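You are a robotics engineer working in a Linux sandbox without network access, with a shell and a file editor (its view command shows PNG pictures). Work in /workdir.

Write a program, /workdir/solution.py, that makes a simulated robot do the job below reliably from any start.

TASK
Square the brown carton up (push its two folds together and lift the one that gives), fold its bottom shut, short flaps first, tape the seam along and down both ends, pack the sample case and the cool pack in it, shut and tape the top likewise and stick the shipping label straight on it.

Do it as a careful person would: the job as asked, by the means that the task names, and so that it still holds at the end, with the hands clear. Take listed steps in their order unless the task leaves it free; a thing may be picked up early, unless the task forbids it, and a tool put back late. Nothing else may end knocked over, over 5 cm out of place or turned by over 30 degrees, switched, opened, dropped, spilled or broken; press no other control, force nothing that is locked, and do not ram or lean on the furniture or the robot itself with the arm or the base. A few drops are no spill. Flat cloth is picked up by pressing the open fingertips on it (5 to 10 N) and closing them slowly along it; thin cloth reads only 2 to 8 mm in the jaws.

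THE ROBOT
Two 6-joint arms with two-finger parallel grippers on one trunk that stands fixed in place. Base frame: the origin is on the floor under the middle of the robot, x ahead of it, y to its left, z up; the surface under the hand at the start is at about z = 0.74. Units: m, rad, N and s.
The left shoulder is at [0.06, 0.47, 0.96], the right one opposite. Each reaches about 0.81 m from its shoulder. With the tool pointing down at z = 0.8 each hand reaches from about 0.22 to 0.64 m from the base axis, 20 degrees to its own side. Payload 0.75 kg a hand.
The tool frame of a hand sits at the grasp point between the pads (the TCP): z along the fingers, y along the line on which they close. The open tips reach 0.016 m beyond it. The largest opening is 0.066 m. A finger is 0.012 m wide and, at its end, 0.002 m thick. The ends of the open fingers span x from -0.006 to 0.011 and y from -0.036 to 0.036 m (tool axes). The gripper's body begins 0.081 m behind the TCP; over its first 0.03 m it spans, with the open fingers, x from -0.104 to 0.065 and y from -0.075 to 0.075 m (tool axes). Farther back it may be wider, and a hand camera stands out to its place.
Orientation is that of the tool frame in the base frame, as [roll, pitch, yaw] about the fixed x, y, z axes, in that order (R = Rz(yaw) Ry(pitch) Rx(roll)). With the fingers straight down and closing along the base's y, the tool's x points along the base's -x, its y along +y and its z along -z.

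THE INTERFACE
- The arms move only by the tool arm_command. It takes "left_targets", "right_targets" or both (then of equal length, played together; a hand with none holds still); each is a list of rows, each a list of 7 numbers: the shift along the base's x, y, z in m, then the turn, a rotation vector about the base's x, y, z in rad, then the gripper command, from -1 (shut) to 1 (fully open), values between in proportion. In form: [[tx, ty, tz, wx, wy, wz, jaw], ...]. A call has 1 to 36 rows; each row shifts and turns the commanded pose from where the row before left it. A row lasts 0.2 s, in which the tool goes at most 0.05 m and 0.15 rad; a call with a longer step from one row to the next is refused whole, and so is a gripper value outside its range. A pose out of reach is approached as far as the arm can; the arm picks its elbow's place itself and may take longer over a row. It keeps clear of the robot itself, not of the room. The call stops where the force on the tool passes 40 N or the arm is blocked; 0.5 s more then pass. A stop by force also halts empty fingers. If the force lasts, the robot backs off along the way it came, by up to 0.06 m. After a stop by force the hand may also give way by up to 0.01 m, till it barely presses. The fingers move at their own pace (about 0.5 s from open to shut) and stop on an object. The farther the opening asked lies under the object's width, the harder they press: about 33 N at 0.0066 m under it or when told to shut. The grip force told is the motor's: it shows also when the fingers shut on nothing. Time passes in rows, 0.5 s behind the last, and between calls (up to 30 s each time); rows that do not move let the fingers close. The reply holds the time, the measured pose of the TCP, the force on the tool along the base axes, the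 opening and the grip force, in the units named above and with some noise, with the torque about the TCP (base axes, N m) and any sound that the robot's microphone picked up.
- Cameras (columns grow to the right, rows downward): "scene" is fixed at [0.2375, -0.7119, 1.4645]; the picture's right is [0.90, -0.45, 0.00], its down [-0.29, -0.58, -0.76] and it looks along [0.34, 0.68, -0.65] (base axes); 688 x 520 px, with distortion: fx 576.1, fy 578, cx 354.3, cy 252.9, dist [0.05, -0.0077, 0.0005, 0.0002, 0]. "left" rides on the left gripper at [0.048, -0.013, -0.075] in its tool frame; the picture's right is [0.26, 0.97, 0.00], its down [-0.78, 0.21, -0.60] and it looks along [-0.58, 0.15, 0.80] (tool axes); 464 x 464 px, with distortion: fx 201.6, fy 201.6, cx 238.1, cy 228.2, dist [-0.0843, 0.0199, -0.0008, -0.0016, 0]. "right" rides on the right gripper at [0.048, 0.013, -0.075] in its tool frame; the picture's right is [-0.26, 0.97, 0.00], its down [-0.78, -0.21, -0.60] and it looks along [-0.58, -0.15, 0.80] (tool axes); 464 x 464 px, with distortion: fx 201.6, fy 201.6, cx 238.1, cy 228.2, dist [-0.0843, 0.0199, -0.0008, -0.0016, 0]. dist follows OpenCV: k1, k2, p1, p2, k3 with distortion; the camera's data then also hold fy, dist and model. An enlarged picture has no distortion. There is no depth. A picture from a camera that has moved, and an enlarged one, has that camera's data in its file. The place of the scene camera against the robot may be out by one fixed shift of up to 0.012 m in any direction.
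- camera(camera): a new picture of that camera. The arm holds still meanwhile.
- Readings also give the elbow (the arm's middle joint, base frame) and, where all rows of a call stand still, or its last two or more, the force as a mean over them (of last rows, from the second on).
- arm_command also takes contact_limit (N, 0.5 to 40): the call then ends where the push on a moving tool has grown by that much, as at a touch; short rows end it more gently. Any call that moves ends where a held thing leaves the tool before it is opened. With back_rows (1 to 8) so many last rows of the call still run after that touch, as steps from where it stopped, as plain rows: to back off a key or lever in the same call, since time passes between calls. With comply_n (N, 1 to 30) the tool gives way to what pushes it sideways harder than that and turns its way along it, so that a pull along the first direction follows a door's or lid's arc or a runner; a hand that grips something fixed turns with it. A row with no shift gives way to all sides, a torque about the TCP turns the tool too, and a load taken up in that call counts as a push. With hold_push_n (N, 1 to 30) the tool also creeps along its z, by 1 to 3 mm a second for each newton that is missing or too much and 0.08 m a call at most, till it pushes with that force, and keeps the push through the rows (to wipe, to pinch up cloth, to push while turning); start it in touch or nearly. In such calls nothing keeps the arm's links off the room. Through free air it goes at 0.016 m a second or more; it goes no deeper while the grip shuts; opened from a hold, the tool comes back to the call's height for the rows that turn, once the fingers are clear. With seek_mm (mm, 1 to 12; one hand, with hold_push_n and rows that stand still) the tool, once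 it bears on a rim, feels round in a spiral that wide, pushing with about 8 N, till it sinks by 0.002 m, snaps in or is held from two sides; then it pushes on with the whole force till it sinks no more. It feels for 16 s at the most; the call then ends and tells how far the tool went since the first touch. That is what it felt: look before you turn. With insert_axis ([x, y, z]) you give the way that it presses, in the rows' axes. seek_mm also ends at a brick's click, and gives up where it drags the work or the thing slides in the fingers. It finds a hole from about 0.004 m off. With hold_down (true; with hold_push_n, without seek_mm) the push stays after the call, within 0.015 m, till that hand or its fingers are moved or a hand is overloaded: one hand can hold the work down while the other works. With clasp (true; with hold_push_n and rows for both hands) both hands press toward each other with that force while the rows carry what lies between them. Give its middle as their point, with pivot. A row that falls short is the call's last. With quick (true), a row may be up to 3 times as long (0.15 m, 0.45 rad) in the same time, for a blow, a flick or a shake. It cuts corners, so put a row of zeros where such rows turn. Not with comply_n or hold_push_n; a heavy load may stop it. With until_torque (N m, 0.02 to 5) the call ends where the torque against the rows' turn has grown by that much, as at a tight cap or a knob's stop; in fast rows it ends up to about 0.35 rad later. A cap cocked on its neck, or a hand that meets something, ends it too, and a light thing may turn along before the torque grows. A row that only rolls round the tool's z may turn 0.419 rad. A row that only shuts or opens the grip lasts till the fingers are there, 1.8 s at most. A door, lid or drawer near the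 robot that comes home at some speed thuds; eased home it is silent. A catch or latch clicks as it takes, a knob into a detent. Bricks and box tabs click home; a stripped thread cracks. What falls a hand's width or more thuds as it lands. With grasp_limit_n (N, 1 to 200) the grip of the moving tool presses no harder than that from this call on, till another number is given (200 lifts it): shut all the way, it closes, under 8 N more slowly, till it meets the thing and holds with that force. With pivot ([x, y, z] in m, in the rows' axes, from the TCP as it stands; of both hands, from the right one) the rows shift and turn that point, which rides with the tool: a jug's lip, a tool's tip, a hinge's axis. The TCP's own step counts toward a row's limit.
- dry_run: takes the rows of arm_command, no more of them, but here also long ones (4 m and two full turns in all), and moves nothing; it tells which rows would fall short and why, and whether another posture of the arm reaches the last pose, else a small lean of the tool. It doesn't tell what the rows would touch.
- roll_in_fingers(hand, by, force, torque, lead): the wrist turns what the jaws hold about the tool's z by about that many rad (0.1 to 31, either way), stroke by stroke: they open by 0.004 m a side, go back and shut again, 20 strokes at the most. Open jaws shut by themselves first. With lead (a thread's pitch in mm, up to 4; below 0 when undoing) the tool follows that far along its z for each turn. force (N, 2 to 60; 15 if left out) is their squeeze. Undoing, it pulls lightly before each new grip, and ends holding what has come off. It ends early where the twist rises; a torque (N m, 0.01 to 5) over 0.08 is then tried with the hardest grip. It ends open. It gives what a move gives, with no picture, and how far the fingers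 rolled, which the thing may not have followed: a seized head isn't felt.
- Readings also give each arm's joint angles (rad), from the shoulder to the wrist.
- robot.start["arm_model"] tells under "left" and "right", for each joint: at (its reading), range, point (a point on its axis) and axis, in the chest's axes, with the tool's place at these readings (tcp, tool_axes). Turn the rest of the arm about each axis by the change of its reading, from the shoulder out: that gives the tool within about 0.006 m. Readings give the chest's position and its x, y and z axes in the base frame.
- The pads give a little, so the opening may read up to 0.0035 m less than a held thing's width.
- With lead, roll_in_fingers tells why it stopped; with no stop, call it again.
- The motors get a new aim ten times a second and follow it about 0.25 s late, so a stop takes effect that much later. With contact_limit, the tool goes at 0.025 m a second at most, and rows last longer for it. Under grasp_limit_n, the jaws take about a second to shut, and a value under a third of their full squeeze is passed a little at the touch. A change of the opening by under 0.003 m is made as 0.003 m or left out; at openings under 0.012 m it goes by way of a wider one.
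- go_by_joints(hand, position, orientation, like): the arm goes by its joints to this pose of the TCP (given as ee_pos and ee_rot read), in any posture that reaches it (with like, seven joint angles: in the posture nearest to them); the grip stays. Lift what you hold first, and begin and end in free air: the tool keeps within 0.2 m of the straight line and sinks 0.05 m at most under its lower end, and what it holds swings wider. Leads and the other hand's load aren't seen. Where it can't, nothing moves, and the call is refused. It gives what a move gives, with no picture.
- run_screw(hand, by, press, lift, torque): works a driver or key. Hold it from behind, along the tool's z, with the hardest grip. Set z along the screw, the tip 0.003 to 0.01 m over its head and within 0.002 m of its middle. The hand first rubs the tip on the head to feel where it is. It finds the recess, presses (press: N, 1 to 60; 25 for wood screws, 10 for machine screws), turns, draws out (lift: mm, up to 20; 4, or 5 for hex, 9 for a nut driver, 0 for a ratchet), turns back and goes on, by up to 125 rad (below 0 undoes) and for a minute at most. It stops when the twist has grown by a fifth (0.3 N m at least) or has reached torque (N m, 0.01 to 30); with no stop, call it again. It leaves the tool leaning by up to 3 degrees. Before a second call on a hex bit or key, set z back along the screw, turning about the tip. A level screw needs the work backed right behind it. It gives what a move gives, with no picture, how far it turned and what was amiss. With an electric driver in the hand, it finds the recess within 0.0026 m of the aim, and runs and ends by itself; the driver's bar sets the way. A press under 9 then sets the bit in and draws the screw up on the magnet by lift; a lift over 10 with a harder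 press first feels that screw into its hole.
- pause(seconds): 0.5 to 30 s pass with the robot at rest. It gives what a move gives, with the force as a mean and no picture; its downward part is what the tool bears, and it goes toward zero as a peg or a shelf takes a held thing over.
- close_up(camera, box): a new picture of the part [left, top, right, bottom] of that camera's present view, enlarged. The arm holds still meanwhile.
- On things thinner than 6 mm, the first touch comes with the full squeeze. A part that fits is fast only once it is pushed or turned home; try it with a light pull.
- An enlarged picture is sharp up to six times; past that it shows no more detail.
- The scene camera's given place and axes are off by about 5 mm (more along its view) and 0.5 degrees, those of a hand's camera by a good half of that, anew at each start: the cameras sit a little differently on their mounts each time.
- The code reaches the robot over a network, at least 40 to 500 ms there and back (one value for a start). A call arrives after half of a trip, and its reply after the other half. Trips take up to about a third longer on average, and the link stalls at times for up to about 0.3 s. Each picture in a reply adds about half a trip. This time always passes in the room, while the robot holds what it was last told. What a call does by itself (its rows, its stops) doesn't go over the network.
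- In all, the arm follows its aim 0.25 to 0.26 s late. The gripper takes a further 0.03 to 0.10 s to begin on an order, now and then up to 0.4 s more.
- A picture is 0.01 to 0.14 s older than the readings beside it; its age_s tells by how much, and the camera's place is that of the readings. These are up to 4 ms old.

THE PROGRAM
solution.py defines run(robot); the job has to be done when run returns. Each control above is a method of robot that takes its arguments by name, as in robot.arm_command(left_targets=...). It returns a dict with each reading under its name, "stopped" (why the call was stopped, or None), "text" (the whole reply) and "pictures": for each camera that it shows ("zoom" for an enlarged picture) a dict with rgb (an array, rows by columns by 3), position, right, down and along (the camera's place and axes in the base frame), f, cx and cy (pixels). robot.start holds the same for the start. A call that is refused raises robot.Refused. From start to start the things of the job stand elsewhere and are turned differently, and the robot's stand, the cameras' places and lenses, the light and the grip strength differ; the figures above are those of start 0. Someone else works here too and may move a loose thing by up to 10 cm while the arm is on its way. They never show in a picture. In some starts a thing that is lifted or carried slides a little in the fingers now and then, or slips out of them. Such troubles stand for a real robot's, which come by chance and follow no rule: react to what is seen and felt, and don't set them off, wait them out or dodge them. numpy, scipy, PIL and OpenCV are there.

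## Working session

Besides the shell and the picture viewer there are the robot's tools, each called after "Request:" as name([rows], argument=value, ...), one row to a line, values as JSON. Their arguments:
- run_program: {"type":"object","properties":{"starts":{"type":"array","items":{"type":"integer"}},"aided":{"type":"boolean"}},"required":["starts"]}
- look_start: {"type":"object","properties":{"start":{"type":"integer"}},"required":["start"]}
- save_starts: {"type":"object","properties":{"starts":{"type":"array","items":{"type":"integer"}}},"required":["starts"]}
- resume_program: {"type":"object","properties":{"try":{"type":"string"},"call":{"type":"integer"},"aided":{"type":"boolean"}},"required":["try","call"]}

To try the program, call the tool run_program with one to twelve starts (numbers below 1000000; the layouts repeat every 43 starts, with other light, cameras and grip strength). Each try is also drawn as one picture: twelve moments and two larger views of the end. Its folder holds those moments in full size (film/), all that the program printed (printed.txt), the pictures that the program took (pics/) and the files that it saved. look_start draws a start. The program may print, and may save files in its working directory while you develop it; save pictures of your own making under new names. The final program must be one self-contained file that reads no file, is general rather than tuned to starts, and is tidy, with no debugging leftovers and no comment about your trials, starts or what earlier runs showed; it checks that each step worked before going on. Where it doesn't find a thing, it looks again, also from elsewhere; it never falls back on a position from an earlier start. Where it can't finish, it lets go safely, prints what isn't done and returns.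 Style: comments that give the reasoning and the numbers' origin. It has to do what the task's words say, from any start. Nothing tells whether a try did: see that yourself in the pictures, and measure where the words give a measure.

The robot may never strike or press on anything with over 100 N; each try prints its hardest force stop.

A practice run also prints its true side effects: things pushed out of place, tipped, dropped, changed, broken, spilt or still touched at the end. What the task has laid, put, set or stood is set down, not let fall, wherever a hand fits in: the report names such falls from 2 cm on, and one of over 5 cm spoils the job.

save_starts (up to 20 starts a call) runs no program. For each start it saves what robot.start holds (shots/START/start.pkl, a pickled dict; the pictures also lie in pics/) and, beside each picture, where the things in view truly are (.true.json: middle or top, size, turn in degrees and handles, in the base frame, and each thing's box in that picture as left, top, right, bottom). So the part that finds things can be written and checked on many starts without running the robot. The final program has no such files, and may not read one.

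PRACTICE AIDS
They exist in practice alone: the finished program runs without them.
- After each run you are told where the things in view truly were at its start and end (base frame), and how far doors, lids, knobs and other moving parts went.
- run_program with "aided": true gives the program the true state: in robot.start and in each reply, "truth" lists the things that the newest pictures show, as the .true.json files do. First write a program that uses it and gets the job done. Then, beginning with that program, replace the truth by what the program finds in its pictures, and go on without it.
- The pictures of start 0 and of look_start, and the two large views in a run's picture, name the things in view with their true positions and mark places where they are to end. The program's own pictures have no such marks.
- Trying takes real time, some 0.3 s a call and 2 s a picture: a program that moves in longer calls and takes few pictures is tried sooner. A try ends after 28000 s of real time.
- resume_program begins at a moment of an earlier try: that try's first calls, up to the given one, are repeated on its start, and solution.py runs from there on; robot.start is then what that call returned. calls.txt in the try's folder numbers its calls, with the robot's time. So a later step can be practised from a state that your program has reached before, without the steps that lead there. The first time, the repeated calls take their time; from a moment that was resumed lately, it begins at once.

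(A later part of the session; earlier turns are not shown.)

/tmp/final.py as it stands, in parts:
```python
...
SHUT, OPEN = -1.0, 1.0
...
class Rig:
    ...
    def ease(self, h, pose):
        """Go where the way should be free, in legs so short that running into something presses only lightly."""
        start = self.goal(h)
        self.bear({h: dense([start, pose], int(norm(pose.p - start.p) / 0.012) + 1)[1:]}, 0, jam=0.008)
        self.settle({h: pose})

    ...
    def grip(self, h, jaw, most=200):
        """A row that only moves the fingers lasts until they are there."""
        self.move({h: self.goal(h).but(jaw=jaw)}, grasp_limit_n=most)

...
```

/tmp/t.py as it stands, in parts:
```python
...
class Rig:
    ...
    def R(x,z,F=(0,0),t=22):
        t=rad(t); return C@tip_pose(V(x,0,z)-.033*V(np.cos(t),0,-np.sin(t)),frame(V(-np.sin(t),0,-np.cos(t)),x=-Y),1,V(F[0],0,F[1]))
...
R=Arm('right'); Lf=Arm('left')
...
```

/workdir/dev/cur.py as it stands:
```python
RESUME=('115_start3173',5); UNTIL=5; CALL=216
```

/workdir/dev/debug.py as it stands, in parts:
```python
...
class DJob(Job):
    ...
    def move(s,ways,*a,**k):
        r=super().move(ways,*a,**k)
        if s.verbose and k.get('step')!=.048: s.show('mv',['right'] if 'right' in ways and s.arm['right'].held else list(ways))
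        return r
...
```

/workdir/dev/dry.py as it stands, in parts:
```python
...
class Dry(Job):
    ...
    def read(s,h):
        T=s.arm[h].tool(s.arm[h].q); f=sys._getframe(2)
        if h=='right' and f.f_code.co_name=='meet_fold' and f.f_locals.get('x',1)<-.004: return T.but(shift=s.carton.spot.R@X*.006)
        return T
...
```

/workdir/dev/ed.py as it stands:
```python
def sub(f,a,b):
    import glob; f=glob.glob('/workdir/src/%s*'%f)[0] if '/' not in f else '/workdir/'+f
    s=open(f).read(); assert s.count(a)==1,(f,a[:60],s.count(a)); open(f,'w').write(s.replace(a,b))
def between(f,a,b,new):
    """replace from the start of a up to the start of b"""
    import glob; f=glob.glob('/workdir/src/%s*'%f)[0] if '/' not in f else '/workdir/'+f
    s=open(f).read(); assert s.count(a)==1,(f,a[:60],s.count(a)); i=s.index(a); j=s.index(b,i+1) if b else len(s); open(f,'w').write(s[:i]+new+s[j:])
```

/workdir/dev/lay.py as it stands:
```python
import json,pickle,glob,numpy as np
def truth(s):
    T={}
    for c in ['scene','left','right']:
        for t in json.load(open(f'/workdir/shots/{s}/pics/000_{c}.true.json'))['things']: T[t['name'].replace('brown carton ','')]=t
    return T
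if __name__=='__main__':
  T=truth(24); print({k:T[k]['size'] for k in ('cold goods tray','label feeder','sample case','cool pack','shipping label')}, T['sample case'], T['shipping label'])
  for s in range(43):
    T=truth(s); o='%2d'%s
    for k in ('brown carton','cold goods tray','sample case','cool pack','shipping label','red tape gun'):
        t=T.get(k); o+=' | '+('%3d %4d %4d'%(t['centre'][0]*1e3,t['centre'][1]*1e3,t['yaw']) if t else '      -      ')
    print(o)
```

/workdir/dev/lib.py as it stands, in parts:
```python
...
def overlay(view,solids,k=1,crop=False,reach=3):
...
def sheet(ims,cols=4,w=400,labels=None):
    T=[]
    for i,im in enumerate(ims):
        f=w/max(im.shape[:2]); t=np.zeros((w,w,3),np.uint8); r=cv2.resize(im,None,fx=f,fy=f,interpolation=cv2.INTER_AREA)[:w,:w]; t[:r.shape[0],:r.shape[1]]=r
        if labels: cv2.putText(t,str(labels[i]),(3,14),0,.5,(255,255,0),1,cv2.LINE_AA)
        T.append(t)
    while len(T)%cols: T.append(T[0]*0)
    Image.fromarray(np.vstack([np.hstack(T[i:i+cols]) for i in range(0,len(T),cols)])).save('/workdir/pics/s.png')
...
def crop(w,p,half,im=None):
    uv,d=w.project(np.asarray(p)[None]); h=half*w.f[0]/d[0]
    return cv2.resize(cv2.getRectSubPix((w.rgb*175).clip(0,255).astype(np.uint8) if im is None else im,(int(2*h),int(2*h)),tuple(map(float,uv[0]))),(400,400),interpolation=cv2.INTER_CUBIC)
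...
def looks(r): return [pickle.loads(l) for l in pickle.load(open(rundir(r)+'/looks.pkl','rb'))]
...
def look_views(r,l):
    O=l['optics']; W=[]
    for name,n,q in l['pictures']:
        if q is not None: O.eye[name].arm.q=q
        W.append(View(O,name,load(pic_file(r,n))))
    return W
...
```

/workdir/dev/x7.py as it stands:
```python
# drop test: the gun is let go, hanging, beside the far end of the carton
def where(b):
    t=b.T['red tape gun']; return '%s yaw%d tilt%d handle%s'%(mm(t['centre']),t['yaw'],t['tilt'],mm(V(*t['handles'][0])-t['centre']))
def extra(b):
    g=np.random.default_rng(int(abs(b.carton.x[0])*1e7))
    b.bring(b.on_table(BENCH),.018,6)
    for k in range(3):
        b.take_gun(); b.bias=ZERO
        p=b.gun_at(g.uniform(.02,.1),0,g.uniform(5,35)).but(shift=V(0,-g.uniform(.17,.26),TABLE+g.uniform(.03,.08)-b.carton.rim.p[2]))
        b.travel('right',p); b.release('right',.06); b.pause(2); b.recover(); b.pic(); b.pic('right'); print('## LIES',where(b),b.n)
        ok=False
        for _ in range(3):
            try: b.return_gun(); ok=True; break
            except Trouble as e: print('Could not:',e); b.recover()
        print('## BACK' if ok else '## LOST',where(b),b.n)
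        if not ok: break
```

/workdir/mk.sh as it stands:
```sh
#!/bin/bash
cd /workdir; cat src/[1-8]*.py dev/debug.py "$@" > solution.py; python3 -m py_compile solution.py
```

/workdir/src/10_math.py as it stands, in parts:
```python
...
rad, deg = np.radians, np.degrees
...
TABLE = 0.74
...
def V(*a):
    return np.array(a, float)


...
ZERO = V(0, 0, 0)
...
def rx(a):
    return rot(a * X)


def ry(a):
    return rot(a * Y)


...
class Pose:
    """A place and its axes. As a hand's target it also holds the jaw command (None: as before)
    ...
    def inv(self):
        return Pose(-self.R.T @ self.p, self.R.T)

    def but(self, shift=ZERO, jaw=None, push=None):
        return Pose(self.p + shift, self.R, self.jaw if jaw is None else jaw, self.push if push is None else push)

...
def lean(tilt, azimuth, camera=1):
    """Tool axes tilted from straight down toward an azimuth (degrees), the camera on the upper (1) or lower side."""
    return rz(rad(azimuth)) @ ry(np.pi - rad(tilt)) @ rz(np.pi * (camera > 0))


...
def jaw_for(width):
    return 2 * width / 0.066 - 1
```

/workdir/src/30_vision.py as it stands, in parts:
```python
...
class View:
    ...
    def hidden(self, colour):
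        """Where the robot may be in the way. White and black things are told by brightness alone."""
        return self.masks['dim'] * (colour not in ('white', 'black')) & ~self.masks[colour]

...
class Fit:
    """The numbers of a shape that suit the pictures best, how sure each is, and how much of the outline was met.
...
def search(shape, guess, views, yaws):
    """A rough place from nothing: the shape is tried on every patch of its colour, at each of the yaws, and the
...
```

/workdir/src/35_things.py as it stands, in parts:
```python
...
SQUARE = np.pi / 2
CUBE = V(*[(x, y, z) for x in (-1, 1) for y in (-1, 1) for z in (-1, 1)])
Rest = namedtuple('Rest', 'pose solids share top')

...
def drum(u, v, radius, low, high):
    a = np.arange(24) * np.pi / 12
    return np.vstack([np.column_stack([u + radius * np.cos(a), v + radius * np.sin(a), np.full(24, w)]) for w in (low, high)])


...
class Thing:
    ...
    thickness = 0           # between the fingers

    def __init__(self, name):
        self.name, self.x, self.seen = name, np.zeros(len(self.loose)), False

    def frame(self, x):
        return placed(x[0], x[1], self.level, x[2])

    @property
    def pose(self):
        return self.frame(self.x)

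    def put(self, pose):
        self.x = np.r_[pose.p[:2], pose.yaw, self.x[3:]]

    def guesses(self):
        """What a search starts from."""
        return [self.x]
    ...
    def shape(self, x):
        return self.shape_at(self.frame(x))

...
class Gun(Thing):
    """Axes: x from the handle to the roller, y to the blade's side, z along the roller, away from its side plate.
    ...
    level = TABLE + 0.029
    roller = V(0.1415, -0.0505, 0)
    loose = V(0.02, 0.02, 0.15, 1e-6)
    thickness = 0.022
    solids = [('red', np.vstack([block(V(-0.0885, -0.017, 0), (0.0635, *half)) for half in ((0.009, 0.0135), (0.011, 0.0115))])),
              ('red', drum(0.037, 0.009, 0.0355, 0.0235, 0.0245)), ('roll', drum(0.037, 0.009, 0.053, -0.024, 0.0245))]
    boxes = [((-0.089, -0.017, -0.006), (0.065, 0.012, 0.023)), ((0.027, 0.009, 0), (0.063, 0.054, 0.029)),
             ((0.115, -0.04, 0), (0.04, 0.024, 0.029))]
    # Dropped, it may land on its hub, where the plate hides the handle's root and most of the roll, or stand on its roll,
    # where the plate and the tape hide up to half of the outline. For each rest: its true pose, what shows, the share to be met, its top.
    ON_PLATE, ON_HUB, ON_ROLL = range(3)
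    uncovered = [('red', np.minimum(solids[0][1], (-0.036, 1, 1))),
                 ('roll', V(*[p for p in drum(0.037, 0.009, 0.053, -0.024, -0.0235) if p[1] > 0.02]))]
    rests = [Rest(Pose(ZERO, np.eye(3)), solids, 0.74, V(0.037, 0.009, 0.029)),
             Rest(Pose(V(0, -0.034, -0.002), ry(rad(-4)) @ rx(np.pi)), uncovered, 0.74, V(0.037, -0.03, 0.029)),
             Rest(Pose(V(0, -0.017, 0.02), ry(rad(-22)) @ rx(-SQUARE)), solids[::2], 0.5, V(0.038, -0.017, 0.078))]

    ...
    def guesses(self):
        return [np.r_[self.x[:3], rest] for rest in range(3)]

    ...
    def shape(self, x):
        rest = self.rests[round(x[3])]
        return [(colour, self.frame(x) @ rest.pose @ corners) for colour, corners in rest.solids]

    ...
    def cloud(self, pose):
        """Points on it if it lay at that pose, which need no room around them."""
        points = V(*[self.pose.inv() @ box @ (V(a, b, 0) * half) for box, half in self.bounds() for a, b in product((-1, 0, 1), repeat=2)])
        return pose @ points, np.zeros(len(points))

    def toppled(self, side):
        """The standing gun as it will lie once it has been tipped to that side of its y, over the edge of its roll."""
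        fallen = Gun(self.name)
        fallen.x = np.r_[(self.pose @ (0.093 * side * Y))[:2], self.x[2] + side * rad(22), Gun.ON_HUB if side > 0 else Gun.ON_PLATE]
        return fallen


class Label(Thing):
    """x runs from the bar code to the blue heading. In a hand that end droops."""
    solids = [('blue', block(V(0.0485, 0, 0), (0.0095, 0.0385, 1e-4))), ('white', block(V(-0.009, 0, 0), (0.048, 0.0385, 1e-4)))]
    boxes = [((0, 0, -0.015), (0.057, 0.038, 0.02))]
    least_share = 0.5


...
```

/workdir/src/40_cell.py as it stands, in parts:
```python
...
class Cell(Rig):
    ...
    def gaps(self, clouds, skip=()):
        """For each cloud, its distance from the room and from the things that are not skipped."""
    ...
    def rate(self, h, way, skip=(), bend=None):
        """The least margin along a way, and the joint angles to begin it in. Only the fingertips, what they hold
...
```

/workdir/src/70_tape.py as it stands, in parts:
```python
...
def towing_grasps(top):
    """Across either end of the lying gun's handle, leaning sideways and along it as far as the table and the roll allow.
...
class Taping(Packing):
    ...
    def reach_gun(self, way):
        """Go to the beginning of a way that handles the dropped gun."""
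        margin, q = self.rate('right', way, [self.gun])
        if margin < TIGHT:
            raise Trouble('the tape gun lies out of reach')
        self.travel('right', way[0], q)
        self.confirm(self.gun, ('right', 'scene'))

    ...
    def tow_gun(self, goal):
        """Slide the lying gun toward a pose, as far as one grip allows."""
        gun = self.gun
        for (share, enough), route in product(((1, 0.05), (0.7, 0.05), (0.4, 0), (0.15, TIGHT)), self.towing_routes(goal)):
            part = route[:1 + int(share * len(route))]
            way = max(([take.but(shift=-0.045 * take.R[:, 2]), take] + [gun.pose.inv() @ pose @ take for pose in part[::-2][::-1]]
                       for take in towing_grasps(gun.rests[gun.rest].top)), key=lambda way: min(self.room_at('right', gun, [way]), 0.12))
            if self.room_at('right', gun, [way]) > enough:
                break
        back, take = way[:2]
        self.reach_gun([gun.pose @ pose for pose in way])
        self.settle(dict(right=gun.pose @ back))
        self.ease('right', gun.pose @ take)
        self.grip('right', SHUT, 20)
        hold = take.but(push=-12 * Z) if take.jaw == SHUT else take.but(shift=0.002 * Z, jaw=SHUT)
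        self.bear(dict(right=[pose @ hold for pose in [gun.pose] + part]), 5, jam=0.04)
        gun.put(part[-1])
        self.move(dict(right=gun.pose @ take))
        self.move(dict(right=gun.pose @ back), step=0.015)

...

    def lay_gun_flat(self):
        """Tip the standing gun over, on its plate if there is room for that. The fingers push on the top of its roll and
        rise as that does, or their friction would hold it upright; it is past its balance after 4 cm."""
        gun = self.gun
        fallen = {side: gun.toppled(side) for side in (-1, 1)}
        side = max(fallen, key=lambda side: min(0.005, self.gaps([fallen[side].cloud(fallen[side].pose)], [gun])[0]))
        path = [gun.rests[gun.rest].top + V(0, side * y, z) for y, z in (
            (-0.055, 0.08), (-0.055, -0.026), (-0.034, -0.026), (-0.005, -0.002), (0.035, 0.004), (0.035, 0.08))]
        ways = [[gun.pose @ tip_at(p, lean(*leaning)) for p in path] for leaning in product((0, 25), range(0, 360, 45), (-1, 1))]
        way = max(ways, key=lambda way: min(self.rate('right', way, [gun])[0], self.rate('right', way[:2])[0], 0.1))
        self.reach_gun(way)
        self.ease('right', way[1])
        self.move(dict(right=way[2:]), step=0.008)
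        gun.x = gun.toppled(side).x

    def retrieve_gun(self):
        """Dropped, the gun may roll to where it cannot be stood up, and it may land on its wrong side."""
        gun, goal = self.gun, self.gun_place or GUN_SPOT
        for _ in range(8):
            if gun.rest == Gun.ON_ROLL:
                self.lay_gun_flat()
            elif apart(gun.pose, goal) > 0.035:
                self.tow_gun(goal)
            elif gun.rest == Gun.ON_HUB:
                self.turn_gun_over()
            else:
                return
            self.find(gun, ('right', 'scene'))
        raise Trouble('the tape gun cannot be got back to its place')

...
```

Request:
resume_program(try="115_start3173", call=216, aided=true)

```text
start 3173: the program ran to its end; ended at 457 s after 67 calls; force stops 0; side effects: none; picture: runs/118_start3173/film.png
truly, at the start (base frame, m): brown carton middle [0.459, -0.137, 0.742], turned -82.0 degrees; sample case middle [0.384, 0.079, 0.771], turned -176.0 degrees; brown carton inside top [0.414, -0.143, 0.816], turned -82.0 degrees; cool pack middle [0.377, 0.183, 0.761], turned -176.0 degrees; shipping label middle [0.599, 0.085, 0.815], turned -84.0 degrees; cold goods tray middle [0.381, 0.131, 0.748], turned -176.0 degrees; brown carton left bottom flap middle [0.371, -0.115, 0.748], turned to 0.0 degrees (shut 90.0, open 0.0); brown carton left wall middle [0.454, -0.105, 0.748], turned to 2.0 degrees (shut 90.0, open 0.0); brown carton front bottom flap middle [0.372, -0.148, 0.742], turned to 0.0 degrees (shut 90.0, open 0.0); label feeder middle [0.625, 0.087, 0.777], turned -84.0 degrees; brown carton left top flap middle [0.537, -0.094, 0.748], turned to 0.0 degrees (shut 90.0, open 0.0); brown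 carton back bottom flap middle [0.391, -0.292, 0.751], turned to 0.0 degrees (shut 90.0, open 0.0); brown carton front top flap middle [0.545, -0.125, 0.742], turned to 0.0 degrees (shut 90.0, open 0.0); brown carton back wall middle [0.478, -0.281, 0.751], turned to 178.0 degrees (shut 90.0, open 0.0)
truly, at the end (base frame, m): brown carton middle [0.379, -0.192, 0.864], turned -14.0 degrees; sample case middle [0.384, 0.079, 0.771], turned -176.0 degrees; brown carton inside top [0.397, -0.12, 0.909], turned -14.0 degrees; cool pack middle [0.377, 0.183, 0.761], turned -176.0 degrees; shipping label middle [0.599, 0.085, 0.815], turned -84.0 degrees; brown carton front bottom flap middle [0.386, -0.164, 0.937], turned to 52.9 degrees (shut 90.0, open 0.0); brown carton left bottom flap middle [0.331, -0.105, 0.909], turned to 92.8 degrees (shut 90.0, open 0.0); brown carton back bottom flap middle [0.411, -0.078, 0.937], turned to 53.0 degrees (shut 90.0, open 0.0); brown carton right bottom flap middle [0.467, -0.136, 0.909], turned to 91.9 degrees (shut 90.0, open 0.0); brown carton back wall middle [0.418, -0.049, 0.864], turned to 91.8 degrees (shut 90.0, open 0.0); cold goods tray middle [0.381, 0.131, 0.748], turned -176.0 degrees; brown carton left wall middle [0.295, -0.095, 0.864], turned to 88.2 degrees (shut 90.0, open 0.0); brown carton front top flap middle [0.379, -0.192, 0.776], turned to 0.4 degrees (shut 90.0, open 0.0); brown carton right wall middle [0.503, -0.146, 0.864], turned to 88.2 degrees (shut 90.0, open 0.0); red tape gun middle [0.468, -0.504, 0.769], turned -24.0 degrees; brown carton left top flap middle [0.295, -0.095, 0.78], turned to 0.0 degrees (shut 90.0, open 0.0)
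truly, parts that move: brown carton left bottom flap turns from 90 (shut) to 0 (open) degrees: 0 at the start, 0 to 92.9 on the way, 92.8 at the end; brown carton left wall turns from 90 (shut) to 0 (open) degrees: 2 at the start, 2 to 88.2 on the way, 88.2 at the end; brown carton front bottom flap turns from 90 (shut) to 0 (open) degrees: 0 at the start, 0 to 53.1 on the way, 52.9 at the end; brown carton left top flap turns from 90 (shut) to 0 (open) degrees: 0 at the start, 0 to 0 on the way, 0 at the end; brown carton back bottom flap turns from 90 (shut) to 0 (open) degrees: 0 at the start, 0 to 53.1 on the way, 53 at the end; brown carton front top flap turns from 90 (shut) to 0 (open) degrees: 0 at the start, 0 to 0.4 on the way, 0.4 at the end; brown carton back wall turns from 90 (shut) to 0 (open) degrees: 178 at the start, 91.8 to 178 on the way, 91.8 at the end; brown carton right bottom flap turns from 90 (shut) to 0 (open) degrees: 92 at the start, 91.9 to 92 on the way, 91.9 at the end
```

```bash
cd /workdir && grep -v "saw carton" runs/118*/log.txt | cut -c1-170 | head -40
```

```text
== 5 tape the bottom (call 225, t 372, real 15)
  MOVED tape gun [-120 139]
  JUMP tape gun [-122 121]
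  [228] saw tape gun slr 0.00/0 0.08/15 0.09/16 0.07/10 0.17/17 0.18/18 0.21/21 0.62/70 [348 -381] -185 e[-1 -18 -20] -0.6
  [232] saw tape gun rs 0.59/84 [348 -381] -185 e[-1 -18 -20] -0.6
  JUMP tape gun [11 38]
  [245] saw tape gun rs 0.13/24 0.91/169 [366 -250] -195 e[0 -2 0] 1.3
  [248] saw tape gun rs 0.74/202 [366 -250] -195 e[0 -2 0] 1.3
  [281] saw tape gun rs 0.78/196 [468 -504] -24 e[0 0 0] 0.4
## BACK [468 -504 769] yaw-24 tilt0 handle[-92 23 0] 283
```

```bash
cd /workdir
echo "UNTIL=5; VERBOSE=()" > dev/cur.py; ./mk.sh dev/cur.py dev/x7.py
```

```text
(no output)
```

Request:
run_program(starts=[3157,3169,3143], aided=true)

```text
start 3157: the program ran to its end; ended at 1286 s after 977 calls; force stops 0; side effects: none; picture: runs/119_start3157/film.png
truly, at the start (base frame, m): brown carton middle [0.407, -0.139, 0.742], turned -70.0 degrees; sample case middle [0.487, 0.165, 0.771], turned -81.0 degrees; brown carton inside top [0.365, -0.154, 0.816], turned -70.0 degrees; cool pack middle [0.384, 0.149, 0.761], turned -81.0 degrees; shipping label middle [0.644, 0.074, 0.815], turned -78.0 degrees; brown carton back wall middle [0.457, -0.275, 0.751], turned to 178.0 degrees (shut 90.0, open 0.0); cold goods tray middle [0.435, 0.157, 0.748], turned -81.0 degrees; brown carton back bottom flap middle [0.375, -0.305, 0.751], turned to 0.0 degrees (shut 90.0, open 0.0); brown carton back top flap middle [0.539, -0.244, 0.751], turned to 0.0 degrees (shut 90.0, open 0.0); brown carton front bottom flap middle [0.325, -0.169, 0.742], turned to 0.0 degrees (shut 90.0, open 0.0); brown carton left wall middle [0.396, -0.108, 0.748], turned to 2.0 degrees (shut 90.0, open 0.0); brown carton left bottom flap middle [0.317, -0.137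, 0.748], turned to 0.0 degrees (shut 90.0, open 0.0); brown carton front top flap middle [0.489, -0.108, 0.742], turned to 0.0 degrees (shut 90.0, open 0.0); brown carton left top flap middle [0.474, -0.079, 0.748], turned to 0.0 degrees (shut 90.0, open 0.0); red tape gun middle [0.5, -0.484, 0.769], turned 22.0 degrees; label feeder middle [0.669, 0.079, 0.777], turned -78.0 degrees
truly, at the end (base frame, m): brown carton middle [0.387, -0.208, 0.864], turned -2.0 degrees; sample case middle [0.487, 0.165, 0.771], turned -81.0 degrees; brown carton inside top [0.391, -0.134, 0.909], turned -2.0 degrees; cool pack middle [0.384, 0.149, 0.761], turned -81.0 degrees; shipping label middle [0.644, 0.074, 0.815], turned -78.0 degrees; brown carton front bottom flap middle [0.389, -0.178, 0.937], turned to 53.1 degrees (shut 90.0, open 0.0); brown carton left bottom flap middle [0.323, -0.132, 0.908], turned to 94.0 degrees (shut 90.0, open 0.0); brown carton left wall middle [0.286, -0.129, 0.864], turned to 88.2 degrees (shut 90.0, open 0.0); brown carton back bottom flap middle [0.397, -0.089, 0.937], turned to 53.1 degrees (shut 90.0, open 0.0); brown carton right bottom flap middle [0.463, -0.136, 0.91], turned to 91.3 degrees (shut 90.0, open 0.0); brown carton back wall middle [0.398, -0.06, 0.864], turned to 91.8 degrees (shut 90.0, open 0.0); brown carton front top flap middle [0.387, -0.207, 0.776], turned to 0.8 degrees (shut 90.0, open 0.0); cold goods tray middle [0.435, 0.157, 0.748], turned -81.0 degrees; brown carton right wall middle [0.499, -0.138, 0.864], turned to 88.2 degrees (shut 90.0, open 0.0); brown carton left top flap middle [0.286, -0.129, 0.78], turned to 0.0 degrees (shut 90.0, open 0.0); red tape gun middle [0.398, -0.557, 0.786], turned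 -69.0 degrees
truly, parts that move: brown carton back wall turns from 90 (shut) to 0 (open) degrees: 178 at the start, 45.4 to 178 on the way, 91.8 at the end; brown carton back bottom flap turns from 90 (shut) to 0 (open) degrees: 0 at the start, 0 to 90.4 on the way, 53.1 at the end; brown carton back top flap turns from 90 (shut) to 0 (open) degrees: 0 at the start, 0 to 1 on the way, 0.7 at the end; brown carton front bottom flap turns from 90 (shut) to 0 (open) degrees: 0 at the start, -2 to 90.4 on the way, 53.1 at the end; brown carton left wall turns from 90 (shut) to 0 (open) degrees: 2 at the start, 2 to 134.6 on the way, 88.2 at the end; brown carton left bottom flap turns from 90 (shut) to 0 (open) degrees: 0 at the start, 0 to 155.2 on the way, 94 at the end; brown carton front top flap turns from 90 (shut) to 0 (open) degrees: 0 at the start, -0.3 to 0.8 on the way, 0.8 at the end; brown carton left top flap turns from 90 (shut) to 0 (open) degrees: 0 at the start, 0 to 0 on the way, 0 at the end

start 3169: the program ran to its end; ended at 762 s after 465 calls; force stops 0; side effects: none; picture: runs/119_start3169/film.png
truly, at the start (base frame, m): brown carton middle [0.418, -0.065, 0.742], turned -62.0 degrees; sample case middle [0.382, 0.33, 0.771], turned 25.0 degrees; brown carton inside top [0.379, -0.086, 0.816], turned -62.0 degrees; cool pack middle [0.426, 0.236, 0.761], turned 25.0 degrees; shipping label middle [0.606, 0.227, 0.815], turned -68.0 degrees; cold goods tray middle [0.404, 0.283, 0.748], turned 25.0 degrees; brown carton left bottom flap middle [0.329, -0.076, 0.748], turned to 0.0 degrees (shut 90.0, open 0.0); brown carton front bottom flap middle [0.341, -0.107, 0.742], turned to 0.0 degrees (shut 90.0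, open 0.0); brown carton left wall middle [0.403, -0.036, 0.748], turned to 2.0 degrees (shut 90.0, open 0.0); label feeder middle [0.63, 0.237, 0.777], turned -68.0 degrees; brown carton back bottom flap middle [0.41, -0.234, 0.751], turned to 0.0 degrees (shut 90.0, open 0.0); brown carton left top flap middle [0.476, 0.004, 0.748], turned to 0.0 degrees (shut 90.0, open 0.0); brown carton back wall middle [0.487, -0.192, 0.751], turned to 178.0 degrees (shut 90.0, open 0.0); brown carton front top flap middle [0.495, -0.023, 0.742], turned to 0.0 degrees (shut 90.0, open 0.0); brown carton back top flap middle [0.564, -0.151, 0.751], turned to 0.0 degrees (shut 90.0, open 0.0)
truly, at the end (base frame, m): brown carton middle [0.382, -0.215, 0.864], turned -1.0 degrees; sample case middle [0.382, 0.33, 0.771], turned 25.0 degrees; cool pack middle [0.426, 0.236, 0.761], turned 25.0 degrees; shipping label middle [0.606, 0.227, 0.815], turned -68.0 degrees; brown carton front bottom flap middle [0.383, -0.185, 0.937], turned to 53.1 degrees (shut 90.0, open 0.0); red tape gun middle [0.292, -0.406, 0.827], turned -144.0 degrees; brown carton left bottom flap middle [0.317, -0.14, 0.909], turned to 93.3 degrees (shut 90.0, open 0.0); brown carton left wall middle [0.28, -0.138, 0.864], turned to 87.4 degrees (shut 90.0, open 0.0); brown carton back bottom flap middle [0.391, -0.096, 0.937], turned to 53.1 degrees (shut 90.0, open 0.0); brown carton right bottom flap middle [0.457, -0.141, 0.909], turned to 93.1 degrees (shut 90.0, open 0.0); brown carton back wall middle [0.392, -0.066, 0.864], turned to 92.6 degrees (shut 90.0, open 0.0); brown carton front top flap middle [0.382, -0.214, 0.776], turned to 0.4 degrees (shut 90.0, open 0.0); cold goods tray middle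 [0.404, 0.283, 0.748], turned 25.0 degrees; brown carton left top flap middle [0.28, -0.138, 0.78], turned to 0.0 degrees (shut 90.0, open 0.0); brown carton back top flap middle [0.392, -0.067, 0.776], turned to 1.0 degrees (shut 90.0, open 0.0); label feeder middle [0.63, 0.237, 0.777], turned -68.0 degrees
truly, parts that move: brown carton left bottom flap turns from 90 (shut) to 0 (open) degrees: 0 at the start, 0 to 153.8 on the way, 93.3 at the end; brown carton front bottom flap turns from 90 (shut) to 0 (open) degrees: 0 at the start, -2.2 to 90.4 on the way, 53.1 at the end; brown carton left wall turns from 90 (shut) to 0 (open) degrees: 2 at the start, 2 to 135 on the way, 87.4 at the end; brown carton back bottom flap turns from 90 (shut) to 0 (open) degrees: 0 at the start, 0 to 90.4 on the way, 53.1 at the end; brown carton left top flap turns from 90 (shut) to 0 (open) degrees: 0 at the start, 0 to 0 on the way, 0 at the end; brown carton back wall turns from 90 (shut) to 0 (open) degrees: 178 at the start, 45 to 178 on the way, 92.6 at the end; brown carton front top flap turns from 90 (shut) to 0 (open) degrees: 0 at the start, -0.1 to 1.6 on the way, 0.4 at the end; brown carton back top flap turns from 90 (shut) to 0 (open) degrees: 0 at the start, -0.5 to 1.2 on the way, 1 at the end

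start 3143: the program ran to its end; ended at 1144 s after 624 calls; force stops 0; side effects: none; picture: runs/119_start3143/film.png
truly, at the start (base frame, m): sample case middle [0.501, 0.137, 0.771], turned -88.0 degrees; brown carton inside top [0.433, -0.147, 0.816], turned -106.0 degrees; cool pack middle [0.397, 0.132, 0.761], turned -88.0 degrees; shipping label middle [0.663, 0.128, 0.815], turned -112.0 degrees; brown carton left bottom flap middle [0.404, -0.104, 0.748], turned to 0.0 degrees (shut 90.0, open 0.0); brown carton front bottom flap middle [0.392, -0.135, 0.742], turned to 0.0 degrees (shut 90.0, open 0.0); brown carton back bottom flap middle [0.352, -0.274, 0.751], turned to 0.0 degrees (shut 90.0, open 0.0); brown carton left wall middle [0.485, -0.127, 0.748], turned to 2.0 degrees (shut 90.0, open 0.0); cold goods tray middle [0.449, 0.134, 0.748], turned -88.0 degrees; brown carton back wall middle [0.436, -0.298, 0.751], turned to 178.0 degrees (shut 90.0, open 0.0); brown carton left top flap middle [0.565, -0.15, 0.748], turned to 0.0 degrees (shut 90.0, open 0.0); brown carton front top flap middle [0.56, -0.183, 0.742], turned to 0.0 degrees (shut 90.0, open 0.0); brown carton back top flap middle [0.521, -0.322, 0.751], turned to 0.0 degrees (shut 90.0, open 0.0); label feeder middle [0.687, 0.118, 0.777], turned -112.0 degrees
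truly, at the end (base frame, m): brown carton middle [0.345, -0.202, 0.864], turned -14.0 degrees; sample case middle [0.501, 0.137, 0.771], turned -88.0 degrees; brown carton inside top [0.363, -0.13, 0.909], turned -14.0 degrees; cool pack middle [0.397, 0.132, 0.761], turned -88.0 degrees; shipping label middle [0.663, 0.128, 0.815], turned -112.0 degrees; red tape gun middle [0.538, -0.485, 0.769], turned -15.0 degrees; brown carton back bottom flap middle [0.381, -0.089, 0.937], turned to 53.0 degrees (shut 90.0, open 0.0); brown carton front top flap middle [0.345, -0.202, 0.776], turned to 0.4 degrees (shut 90.0, open 0.0); brown carton back wall middle [0.388, -0.06, 0.864], turned to 92.7 degrees (shut 90.0, open 0.0); brown carton right wall middle [0.47, -0.157, 0.864], turned to 87.3 degrees (shut 90.0, open 0.0); brown carton left bottom flap middle [0.298, -0.116, 0.909], turned to 92.5 degrees (shut 90.0, open 0.0); brown carton right bottom flap middle [0.435, -0.147, 0.909], turned to 92.7 degrees (shut 90.0, open 0.0); cold goods tray middle [0.449, 0.134, 0.748], turned -88.0 degrees; brown carton left wall middle [0.263, -0.105, 0.864], turned to 87.3 degrees (shut 90.0, open 0.0); brown carton front bottom flap middle [0.352, -0.174, 0.937], turned to 53.0 degrees (shut 90.0, open 0.0); brown carton back top flap middle [0.388, -0.061, 0.776], turned to 1.1 degrees (shut 90.0, open 0.0)
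truly, parts that move: brown carton left bottom flap turns from 90 (shut) to 0 (open) degrees: 0 at the start, 0 to 154.9 on the way, 92.5 at the end; brown carton front bottom flap turns from 90 (shut) to 0 (open) degrees: 0 at the start, -2.1 to 90.4 on the way, 53 at the end; brown carton back bottom flap turns from 90 (shut) to 0 (open) degrees: 0 at the start, 0 to 90.4 on the way, 53 at the end; brown carton left wall turns from 90 (shut) to 0 (open) degrees: 2 at the start, 2 to 134.7 on the way, 87.3 at the end; brown carton back wall turns from 90 (shut) to 0 (open) degrees: 178 at the start, 45.3 to 178 on the way, 92.7 at the end; brown carton left top flap turns from 90 (shut) to 0 (open) degrees: 0 at the start, 0 to 0 on the way, 0 at the end; brown carton front top flap turns from 90 (shut) to 0 (open) degrees: 0 at the start, -0.5 to 1.7 on the way, 0.4 at the end; brown carton back top flap turns from 90 (shut) to 0 (open) degrees: 0 at the start, -0.3 to 1.2 on the way, 1.1 at the end
```

```bash
cd /workdir && for d in runs/119*; do echo "--- $d"; sed -n '/^== 5/,$p' $d/log.txt | grep -E "^##|Could|STOP|CRASH|TROUBLE|heard" | cut -c1-150; done
```

```text
--- runs/119_start3143
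## LIES [421 -319 784] yaw-8 tilt90 handle[-90 12 -28] 245
## BACK [533 -477 769] yaw-17 tilt0 handle[-95 11 0] 382
## LIES [484 -373 789] yaw173 tilt90 handle[92 -11 -17] 419
## BACK [535 -479 769] yaw-17 tilt0 handle[-95 10 0] 517
## LIES [385 -362 789] yaw-170 tilt90 handle[92 16 -17] 553
## BACK [538 -485 769] yaw-15 tilt0 handle[-95 8 0] 624
--- runs/119_start3157
## LIES [442 -353 789] yaw-180 tilt90 handle[94 0 -17] 236
## BACK [515 -499 769] yaw16 tilt0 handle[-86 -42 0] 316
## LIES [400 -366 789] yaw-177 tilt90 handle[94 5 -17] 353
  STOP 427 stopped in row 9 (right hand): the held thing left the tool; the commanded pose is now the measured one
## BACK [518 -500 769] yaw14 tilt0 handle[-87 -39 0] 479
## LIES [453 -381 786] yaw-32 tilt90 handle[-78 48 -28] 512
Could not: the tape gun cannot be got back to its place
Could not: the tape gun cannot be got back to its place
Could not: the tape gun cannot be got back to its place
## LOST [398 -557 786] yaw-69 tilt90 handle[-33 85 -28] 977
--- runs/119_start3169
## LIES [357 -356 789] yaw-179 tilt90 handle[93 2 -17] 238
## BACK [461 -391 769] yaw-2 tilt0 handle[-94 -15 0] 333
  STOP 357 stopped in row 14 (right hand): the arm was blocked (hand on something outside); the commanded pose is now the measured one
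## LIES [297 -385 854] yaw-130 tilt82 handle[7 19 93] 359
  STOP 363 stopped in row 5 (right hand): the arm was blocked (hand on something outside); the commanded pose is now the measured one
Could not: stopped in row 5 (right hand): the arm was blocked (hand on something outside); the commanded pose is now the measured one
Could not: the tape gun is not to be found
Could not: the tape gun is not to be found
## LOST [292 -406 827] yaw-144 tilt90 handle[40 29 81] 465
```

```bash
cd /workdir && sed -n '/^## LIES \[453/,$p' runs/119_start3157/log.txt | grep "saw tape gun" | sed -E 's/(([0-9.]+\/[0-9]+) )+/\2 /' | head -16; cat > /tmp/v.py <<'E'
exec(open('/workdir/dev/lib.py').read())
ims=[]
for r,ns in (('119_start3157',None),('119_start3169',None)):
    L=[l for l in looks(r) if l['thing'].name=='tape gun']
    L=[l for l in L if l['n']>512][:2] if '3157' in r else L[-12:-11]+L[-1:]
    for l in L:
        W=look_views(r,l); g=l['thing']; t=l['T']['red tape gun']; print(l['n'],g.x,t['centre'])
        for w in W:
            if w.eye.name!='left':
                try: ims.append(crop(w,V(*t['centre']),0.17,overlay(w,g.shape(g.x))))
                except Exception as e: print(e)
sheet(ims,4,380)
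E
sed -n 64,67p dev/lib.py; python3 /tmp/v.py
```

```text
  [515] saw tape gun slr 0.70/90 [457 -368] -32 e[4 13 -17] -0.2
  [518] saw tape gun rs 0.74/101 [456 -368] -33 e[3 13 -17] -0.7
  [531] saw tape gun rs 0.82/124 [428 -414] -53 e[8 11 -17] -1.3
  [534] saw tape gun rs 0.75/103 [427 -415] -53 e[7 10 -17] -0.6
  [550] saw tape gun rs 0.84/129 [387 -448] -72 e[10 7 -17] -0.8
  [553] saw tape gun rs 0.80/111 [386 -448] -71 e[9 7 -17] -0.2
  [569] saw tape gun rs 0.80/121 [341 -465] -89 e[12 3 -17] -0.4
  [572] saw tape gun rs 0.58/90 [341 -465] -87 e[12 3 -17] 1.7
  [587] saw tape gun rs 0.69/96 [389 -455] -70 e[10 9 -17] 0.8
  [590] saw tape gun rs 0.79/110 [388 -457] -71 e[9 7 -17] -0.2
  [605] saw tape gun rs 0.81/123 [343 -474] -90 e[12 3 -17] -1.6
  [608] saw tape gun rs 0.59/93 [343 -474] -88 e[12 3 -17] 0.2
  [623] saw tape gun rs 0.70/96 [390 -466] -71 e[11 7 -17] 0.4
  [626] saw tape gun rs 0.79/114 [390 -467] -72 e[11 6 -17] -0.6
  [641] saw tape gun rs 0.81/124 [351 -483] -88 e[13 3 -17] -1.6
  [644] saw tape gun rs 0.58/88 [350 -482] -86 e[12 4 -17] 0.3
def crop(w,p,half,im=None):
    uv,d=w.project(np.asarray(p)[None]); h=half*w.f[0]/d[0]
    return cv2.resize(cv2.getRectSubPix((w.rgb*175).clip(0,255).astype(np.uint8) if im is None else im,(int(2*h),int(2*h)),tuple(map(float,uv[0]))),(400,400),interpolation=cv2.INTER_CUBIC)
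import types
515 [ 0.46 -0.37 -0.56  2.  ] [0.453, -0.381, 0.786]
518 [ 0.46 -0.37 -0.57  2.  ] [0.453, -0.381, 0.786]
435 [ 0.46 -0.39 -0.03  0.  ] [0.292, -0.406, 0.827]
455 [ 0.46 -0.39 -0.03  0.  ] [0.292, -0.406, 0.827]
```

View /workdir/pics/s.png

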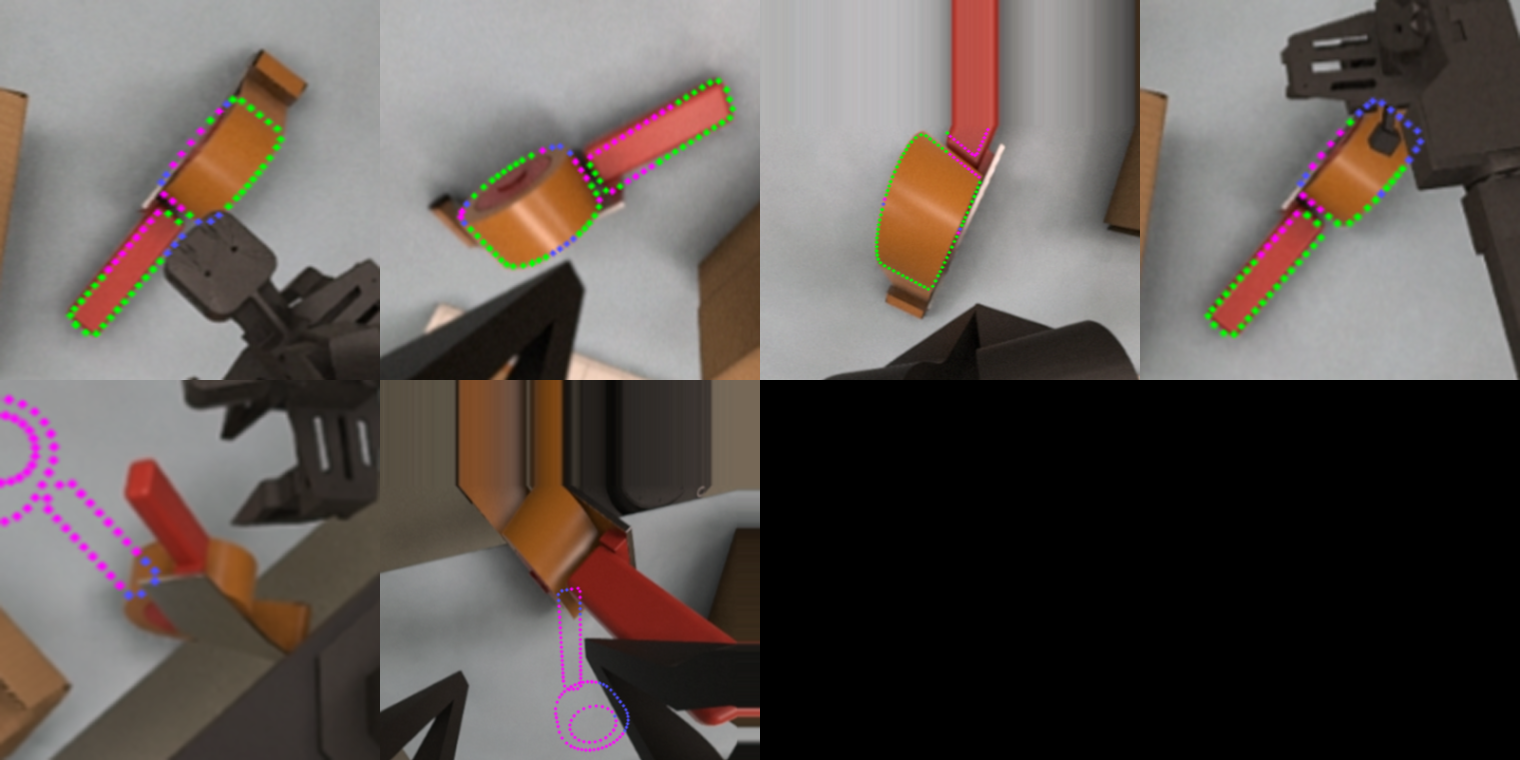

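```bash
cd /workdir && cp -r src /tmp/src_push && cat > /tmp/e.py <<'E'
exec(open('/workdir/dev/ed.py').read())
between('70',"    def lay_gun_flat(self):","    def retrieve_gun",'''    def lay_gun_flat(self):
        """Pushed, the standing gun only slides. So the hand takes it by the end of its handle and tips it past its
        balance, toward a side where there is room for it."""
        gun, options = self.gun, []
        end = np.maximum(gun.rests[gun.rest].pose @ V(-0.12, -0.017, 0), (-1, -1, -0.007))     # fingertips 6 mm over the table
        for side, tilt, camera in product((-1, 1), (0, 20, 35, -16), (-1, 1)):
            take, edge = Pose(end, lean(tilt, 0, camera), jaw_for(0.05)), V(0, 0.027 * side - 0.017, TABLE - Gun.level)
            way = [take.but(shift=0.08 * Z)] + [Pose(edge, rx(-side * rad(a))) @ take.but(shift=-edge) for a in (0, 15, 30, 45)]
            way = [gun.pose @ pose for pose in way + [way[-1].but(shift=-0.05 * way[-1].R[:, 2])]]
            fallen = gun.toppled(side)
            room = min(self.rate('right', way, [gun])[0], 10 * self.gaps([fallen.cloud(fallen.pose)], [gun])[0], 0.05)
            options.append((room, way, fallen))
        _, way, fallen = max(options, key=lambda option: option[0])
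        self.reach_gun(way)
        self.ease('right', way[1])
        self.grip('right', SHUT, 20)
        self.move(dict(right=[pose.but(jaw=SHUT) for pose in way[2:-1]]), step=0.008, turn=0.08)
        self.grip('right', way[-1].jaw)
        self.move(dict(right=way[-1]), step=0.01)
        gun.x = fallen.x

''')
sub('70',"if gun.rest == Gun.ON_ROLL:","if gun.rest >= Gun.ON_ROLL:")
sub('70',"towing_grasps(gun.rests[gun.rest].top)","towing_grasps(Gun.tops[gun.rest])")
sub('35',"Rest = namedtuple('Rest', 'pose solids share top')","Rest = namedtuple('Rest', 'pose solids share')")
between('35',"    # Dropped, it may land on its hub","    @property\n    def rest",'''    # Dropped, it may land on its hub, where the plate hides the handle's root and most of the roll. Or it stands on its
    # roll, handle down or up, and half of its outline is hidden. For each rest: its true pose, what shows, the share to be met.
    ON_PLATE, ON_HUB, ON_ROLL = range(3)
    uncovered = [('red', np.minimum(solids[0][1], (-0.036, 1, 1))),
                 ('roll', V(*[p for p in drum(0.037, 0.009, 0.053, -0.024, -0.0235) if p[1] > 0.02]))]
    rests = [Rest(Pose(ZERO, np.eye(3)), solids, 0.74),
             Rest(Pose(V(0, -0.034, -0.002), ry(rad(-4)) @ rx(np.pi)), uncovered, 0.74),
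             Rest(Pose(V(0, -0.017, 0.02), ry(rad(-22)) @ rx(-SQUARE)), solids[::2], 0.5),
             Rest(Pose(V(0, -0.017, 0.058), ry(rad(48)) @ rx(-SQUARE)), solids[::2], 0.5)]
    tops = V(0.037, 0.009, 0.029), V(0.037, -0.03, 0.029)       # where it can be pressed on as it lies

''')
sub('35',"for rest in range(3)]","for rest in range(len(self.rests))]")
between('35',"        fallen = Gun(self.name)","class Label",'''        fallen, standing, edge = Gun(self.name), self.rests[self.rest].pose, V(0, 0.027 * side - 0.017, TABLE - self.level)
        rest = Gun.ON_HUB if side > 0 else Gun.ON_PLATE
        fallen.x[3] = rest
        fallen.put(self.pose @ Pose(edge, rx(-side * SQUARE)) @ standing.but(shift=-edge) @ self.rests[rest].pose.inv())
        return fallen


''')
E
python3 /tmp/e.py; sed -n '/def toppled/,/^class Label/p' src/35_things.py; ./mk.sh dev/cur.py; cat > /tmp/v.py <<'E'
exec(open('/workdir/dev/lib.py').read())
g=Gun('g')
for rest in (2,3):
    g.x=V(.4,-.4,0,rest)
    for s in (-1,1): print(rest,s,g.toppled(s).x)
r='119_start3169'
for l in [l for l in looks(r) if l['thing'].name=='tape gun' and l['n']>380][:9]:
    W=look_views(r,l); g=l['thing']; g.x=np.r_[g.x[:3],3]
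    out=[]
    for x in search(g.shape,g.x,W,g.x[2]+g.turns):
        f=Fit(g.shape,x,g.loose,W); out.append('%.2f/%d %s'%(f.share,f.met,np.round([*f.x[:2]*1e3,deg(f.x[2])])))
    print(l['n'],[w.eye.name[0] for w in W],out,l['T']['red tape gun']['centre'])
E
python3 /tmp/v.py
```

```text
    def toppled(self, side):
        """The standing gun as it will lie once it has been tipped to that side of its y, over the edge of its roll."""
        fallen, standing, edge = Gun(self.name), self.rests[self.rest].pose, V(0, 0.027 * side - 0.017, TABLE - self.level)
        rest = Gun.ON_HUB if side > 0 else Gun.ON_PLATE
        fallen.x[3] = rest
        fallen.put(self.pose @ Pose(edge, rx(-side * SQUARE)) @ standing.but(shift=-edge) @ self.rests[rest].pose.inv())
        return fallen


class Label(Thing):
2 -1 [ 0.4  -0.49 -0.38  0.  ]
2 1 [ 0.39 -0.31  0.38  1.  ]
3 -1 [ 0.4  -0.53  0.84  0.  ]
3 1 [ 0.43 -0.28 -0.84  1.  ]
382 ['r', 's'] ['0.71/122 [ 305. -413. -143.]', '0.71/122 [ 306. -413. -143.]', '0.32/63 [ 322. -422. -129.]'] [0.292, -0.407, 0.827]
382 ['r'] ['0.68/91 [ 306. -411. -143.]', '0.68/91 [ 306. -411. -143.]', '0.68/91 [ 306. -411. -143.]'] [0.292, -0.407, 0.827]
386 ['r', 's'] ['0.68/77 [ 304. -416. -145.]', '0.67/76 [ 304. -416. -145.]', '0.67/76 [ 304. -416. -145.]'] [0.292, -0.407, 0.827]
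386 ['r'] ['0.59/43 [ 304. -416. -145.]', '0.38/23 [ 347. -271.   85.]', '0.16/9 [ 356. -274.   78.]'] [0.292, -0.407, 0.827]
390 ['l', 's'] ['0.85/35 [ 304. -418. -145.]', '0.85/35 [ 304. -418. -145.]', '0.85/34 [ 303. -417. -145.]'] [0.292, -0.407, 0.827]
390 ['l'] [] [0.292, -0.407, 0.827]
394 ['l', 's'] ['0.87/45 [ 304. -417. -146.]', '0.87/45 [ 304. -417. -146.]', '0.85/46 [ 304. -417. -145.]'] [0.292, -0.407, 0.827]
394 ['l'] ['0.00/0 [ 124. -195. -162.]', '0.00/0 [ 137. -207. -142.]', '0.00/0 [ 153. -213. -122.]'] [0.292, -0.407, 0.827]
398 ['l', 's'] ['0.00/0 [ 133. -407. -107.]', '0.85/35 [ 303. -418. -145.]', '0.83/34 [ 303. -417. -145.]'] [0.292, -0.407, 0.827]
```

```bash
cd /workdir && sed -i 's/g.uniform(.03,.08)/g.uniform(.04,.12)/; s/for k in range(3):/for k in range(4):/; s/for _ in range(3):/for _ in range(2):/' dev/x7.py && echo "UNTIL=5; VERBOSE=()" > dev/cur.py; ./mk.sh dev/cur.py dev/x7.py
```

```text
(no output)
```

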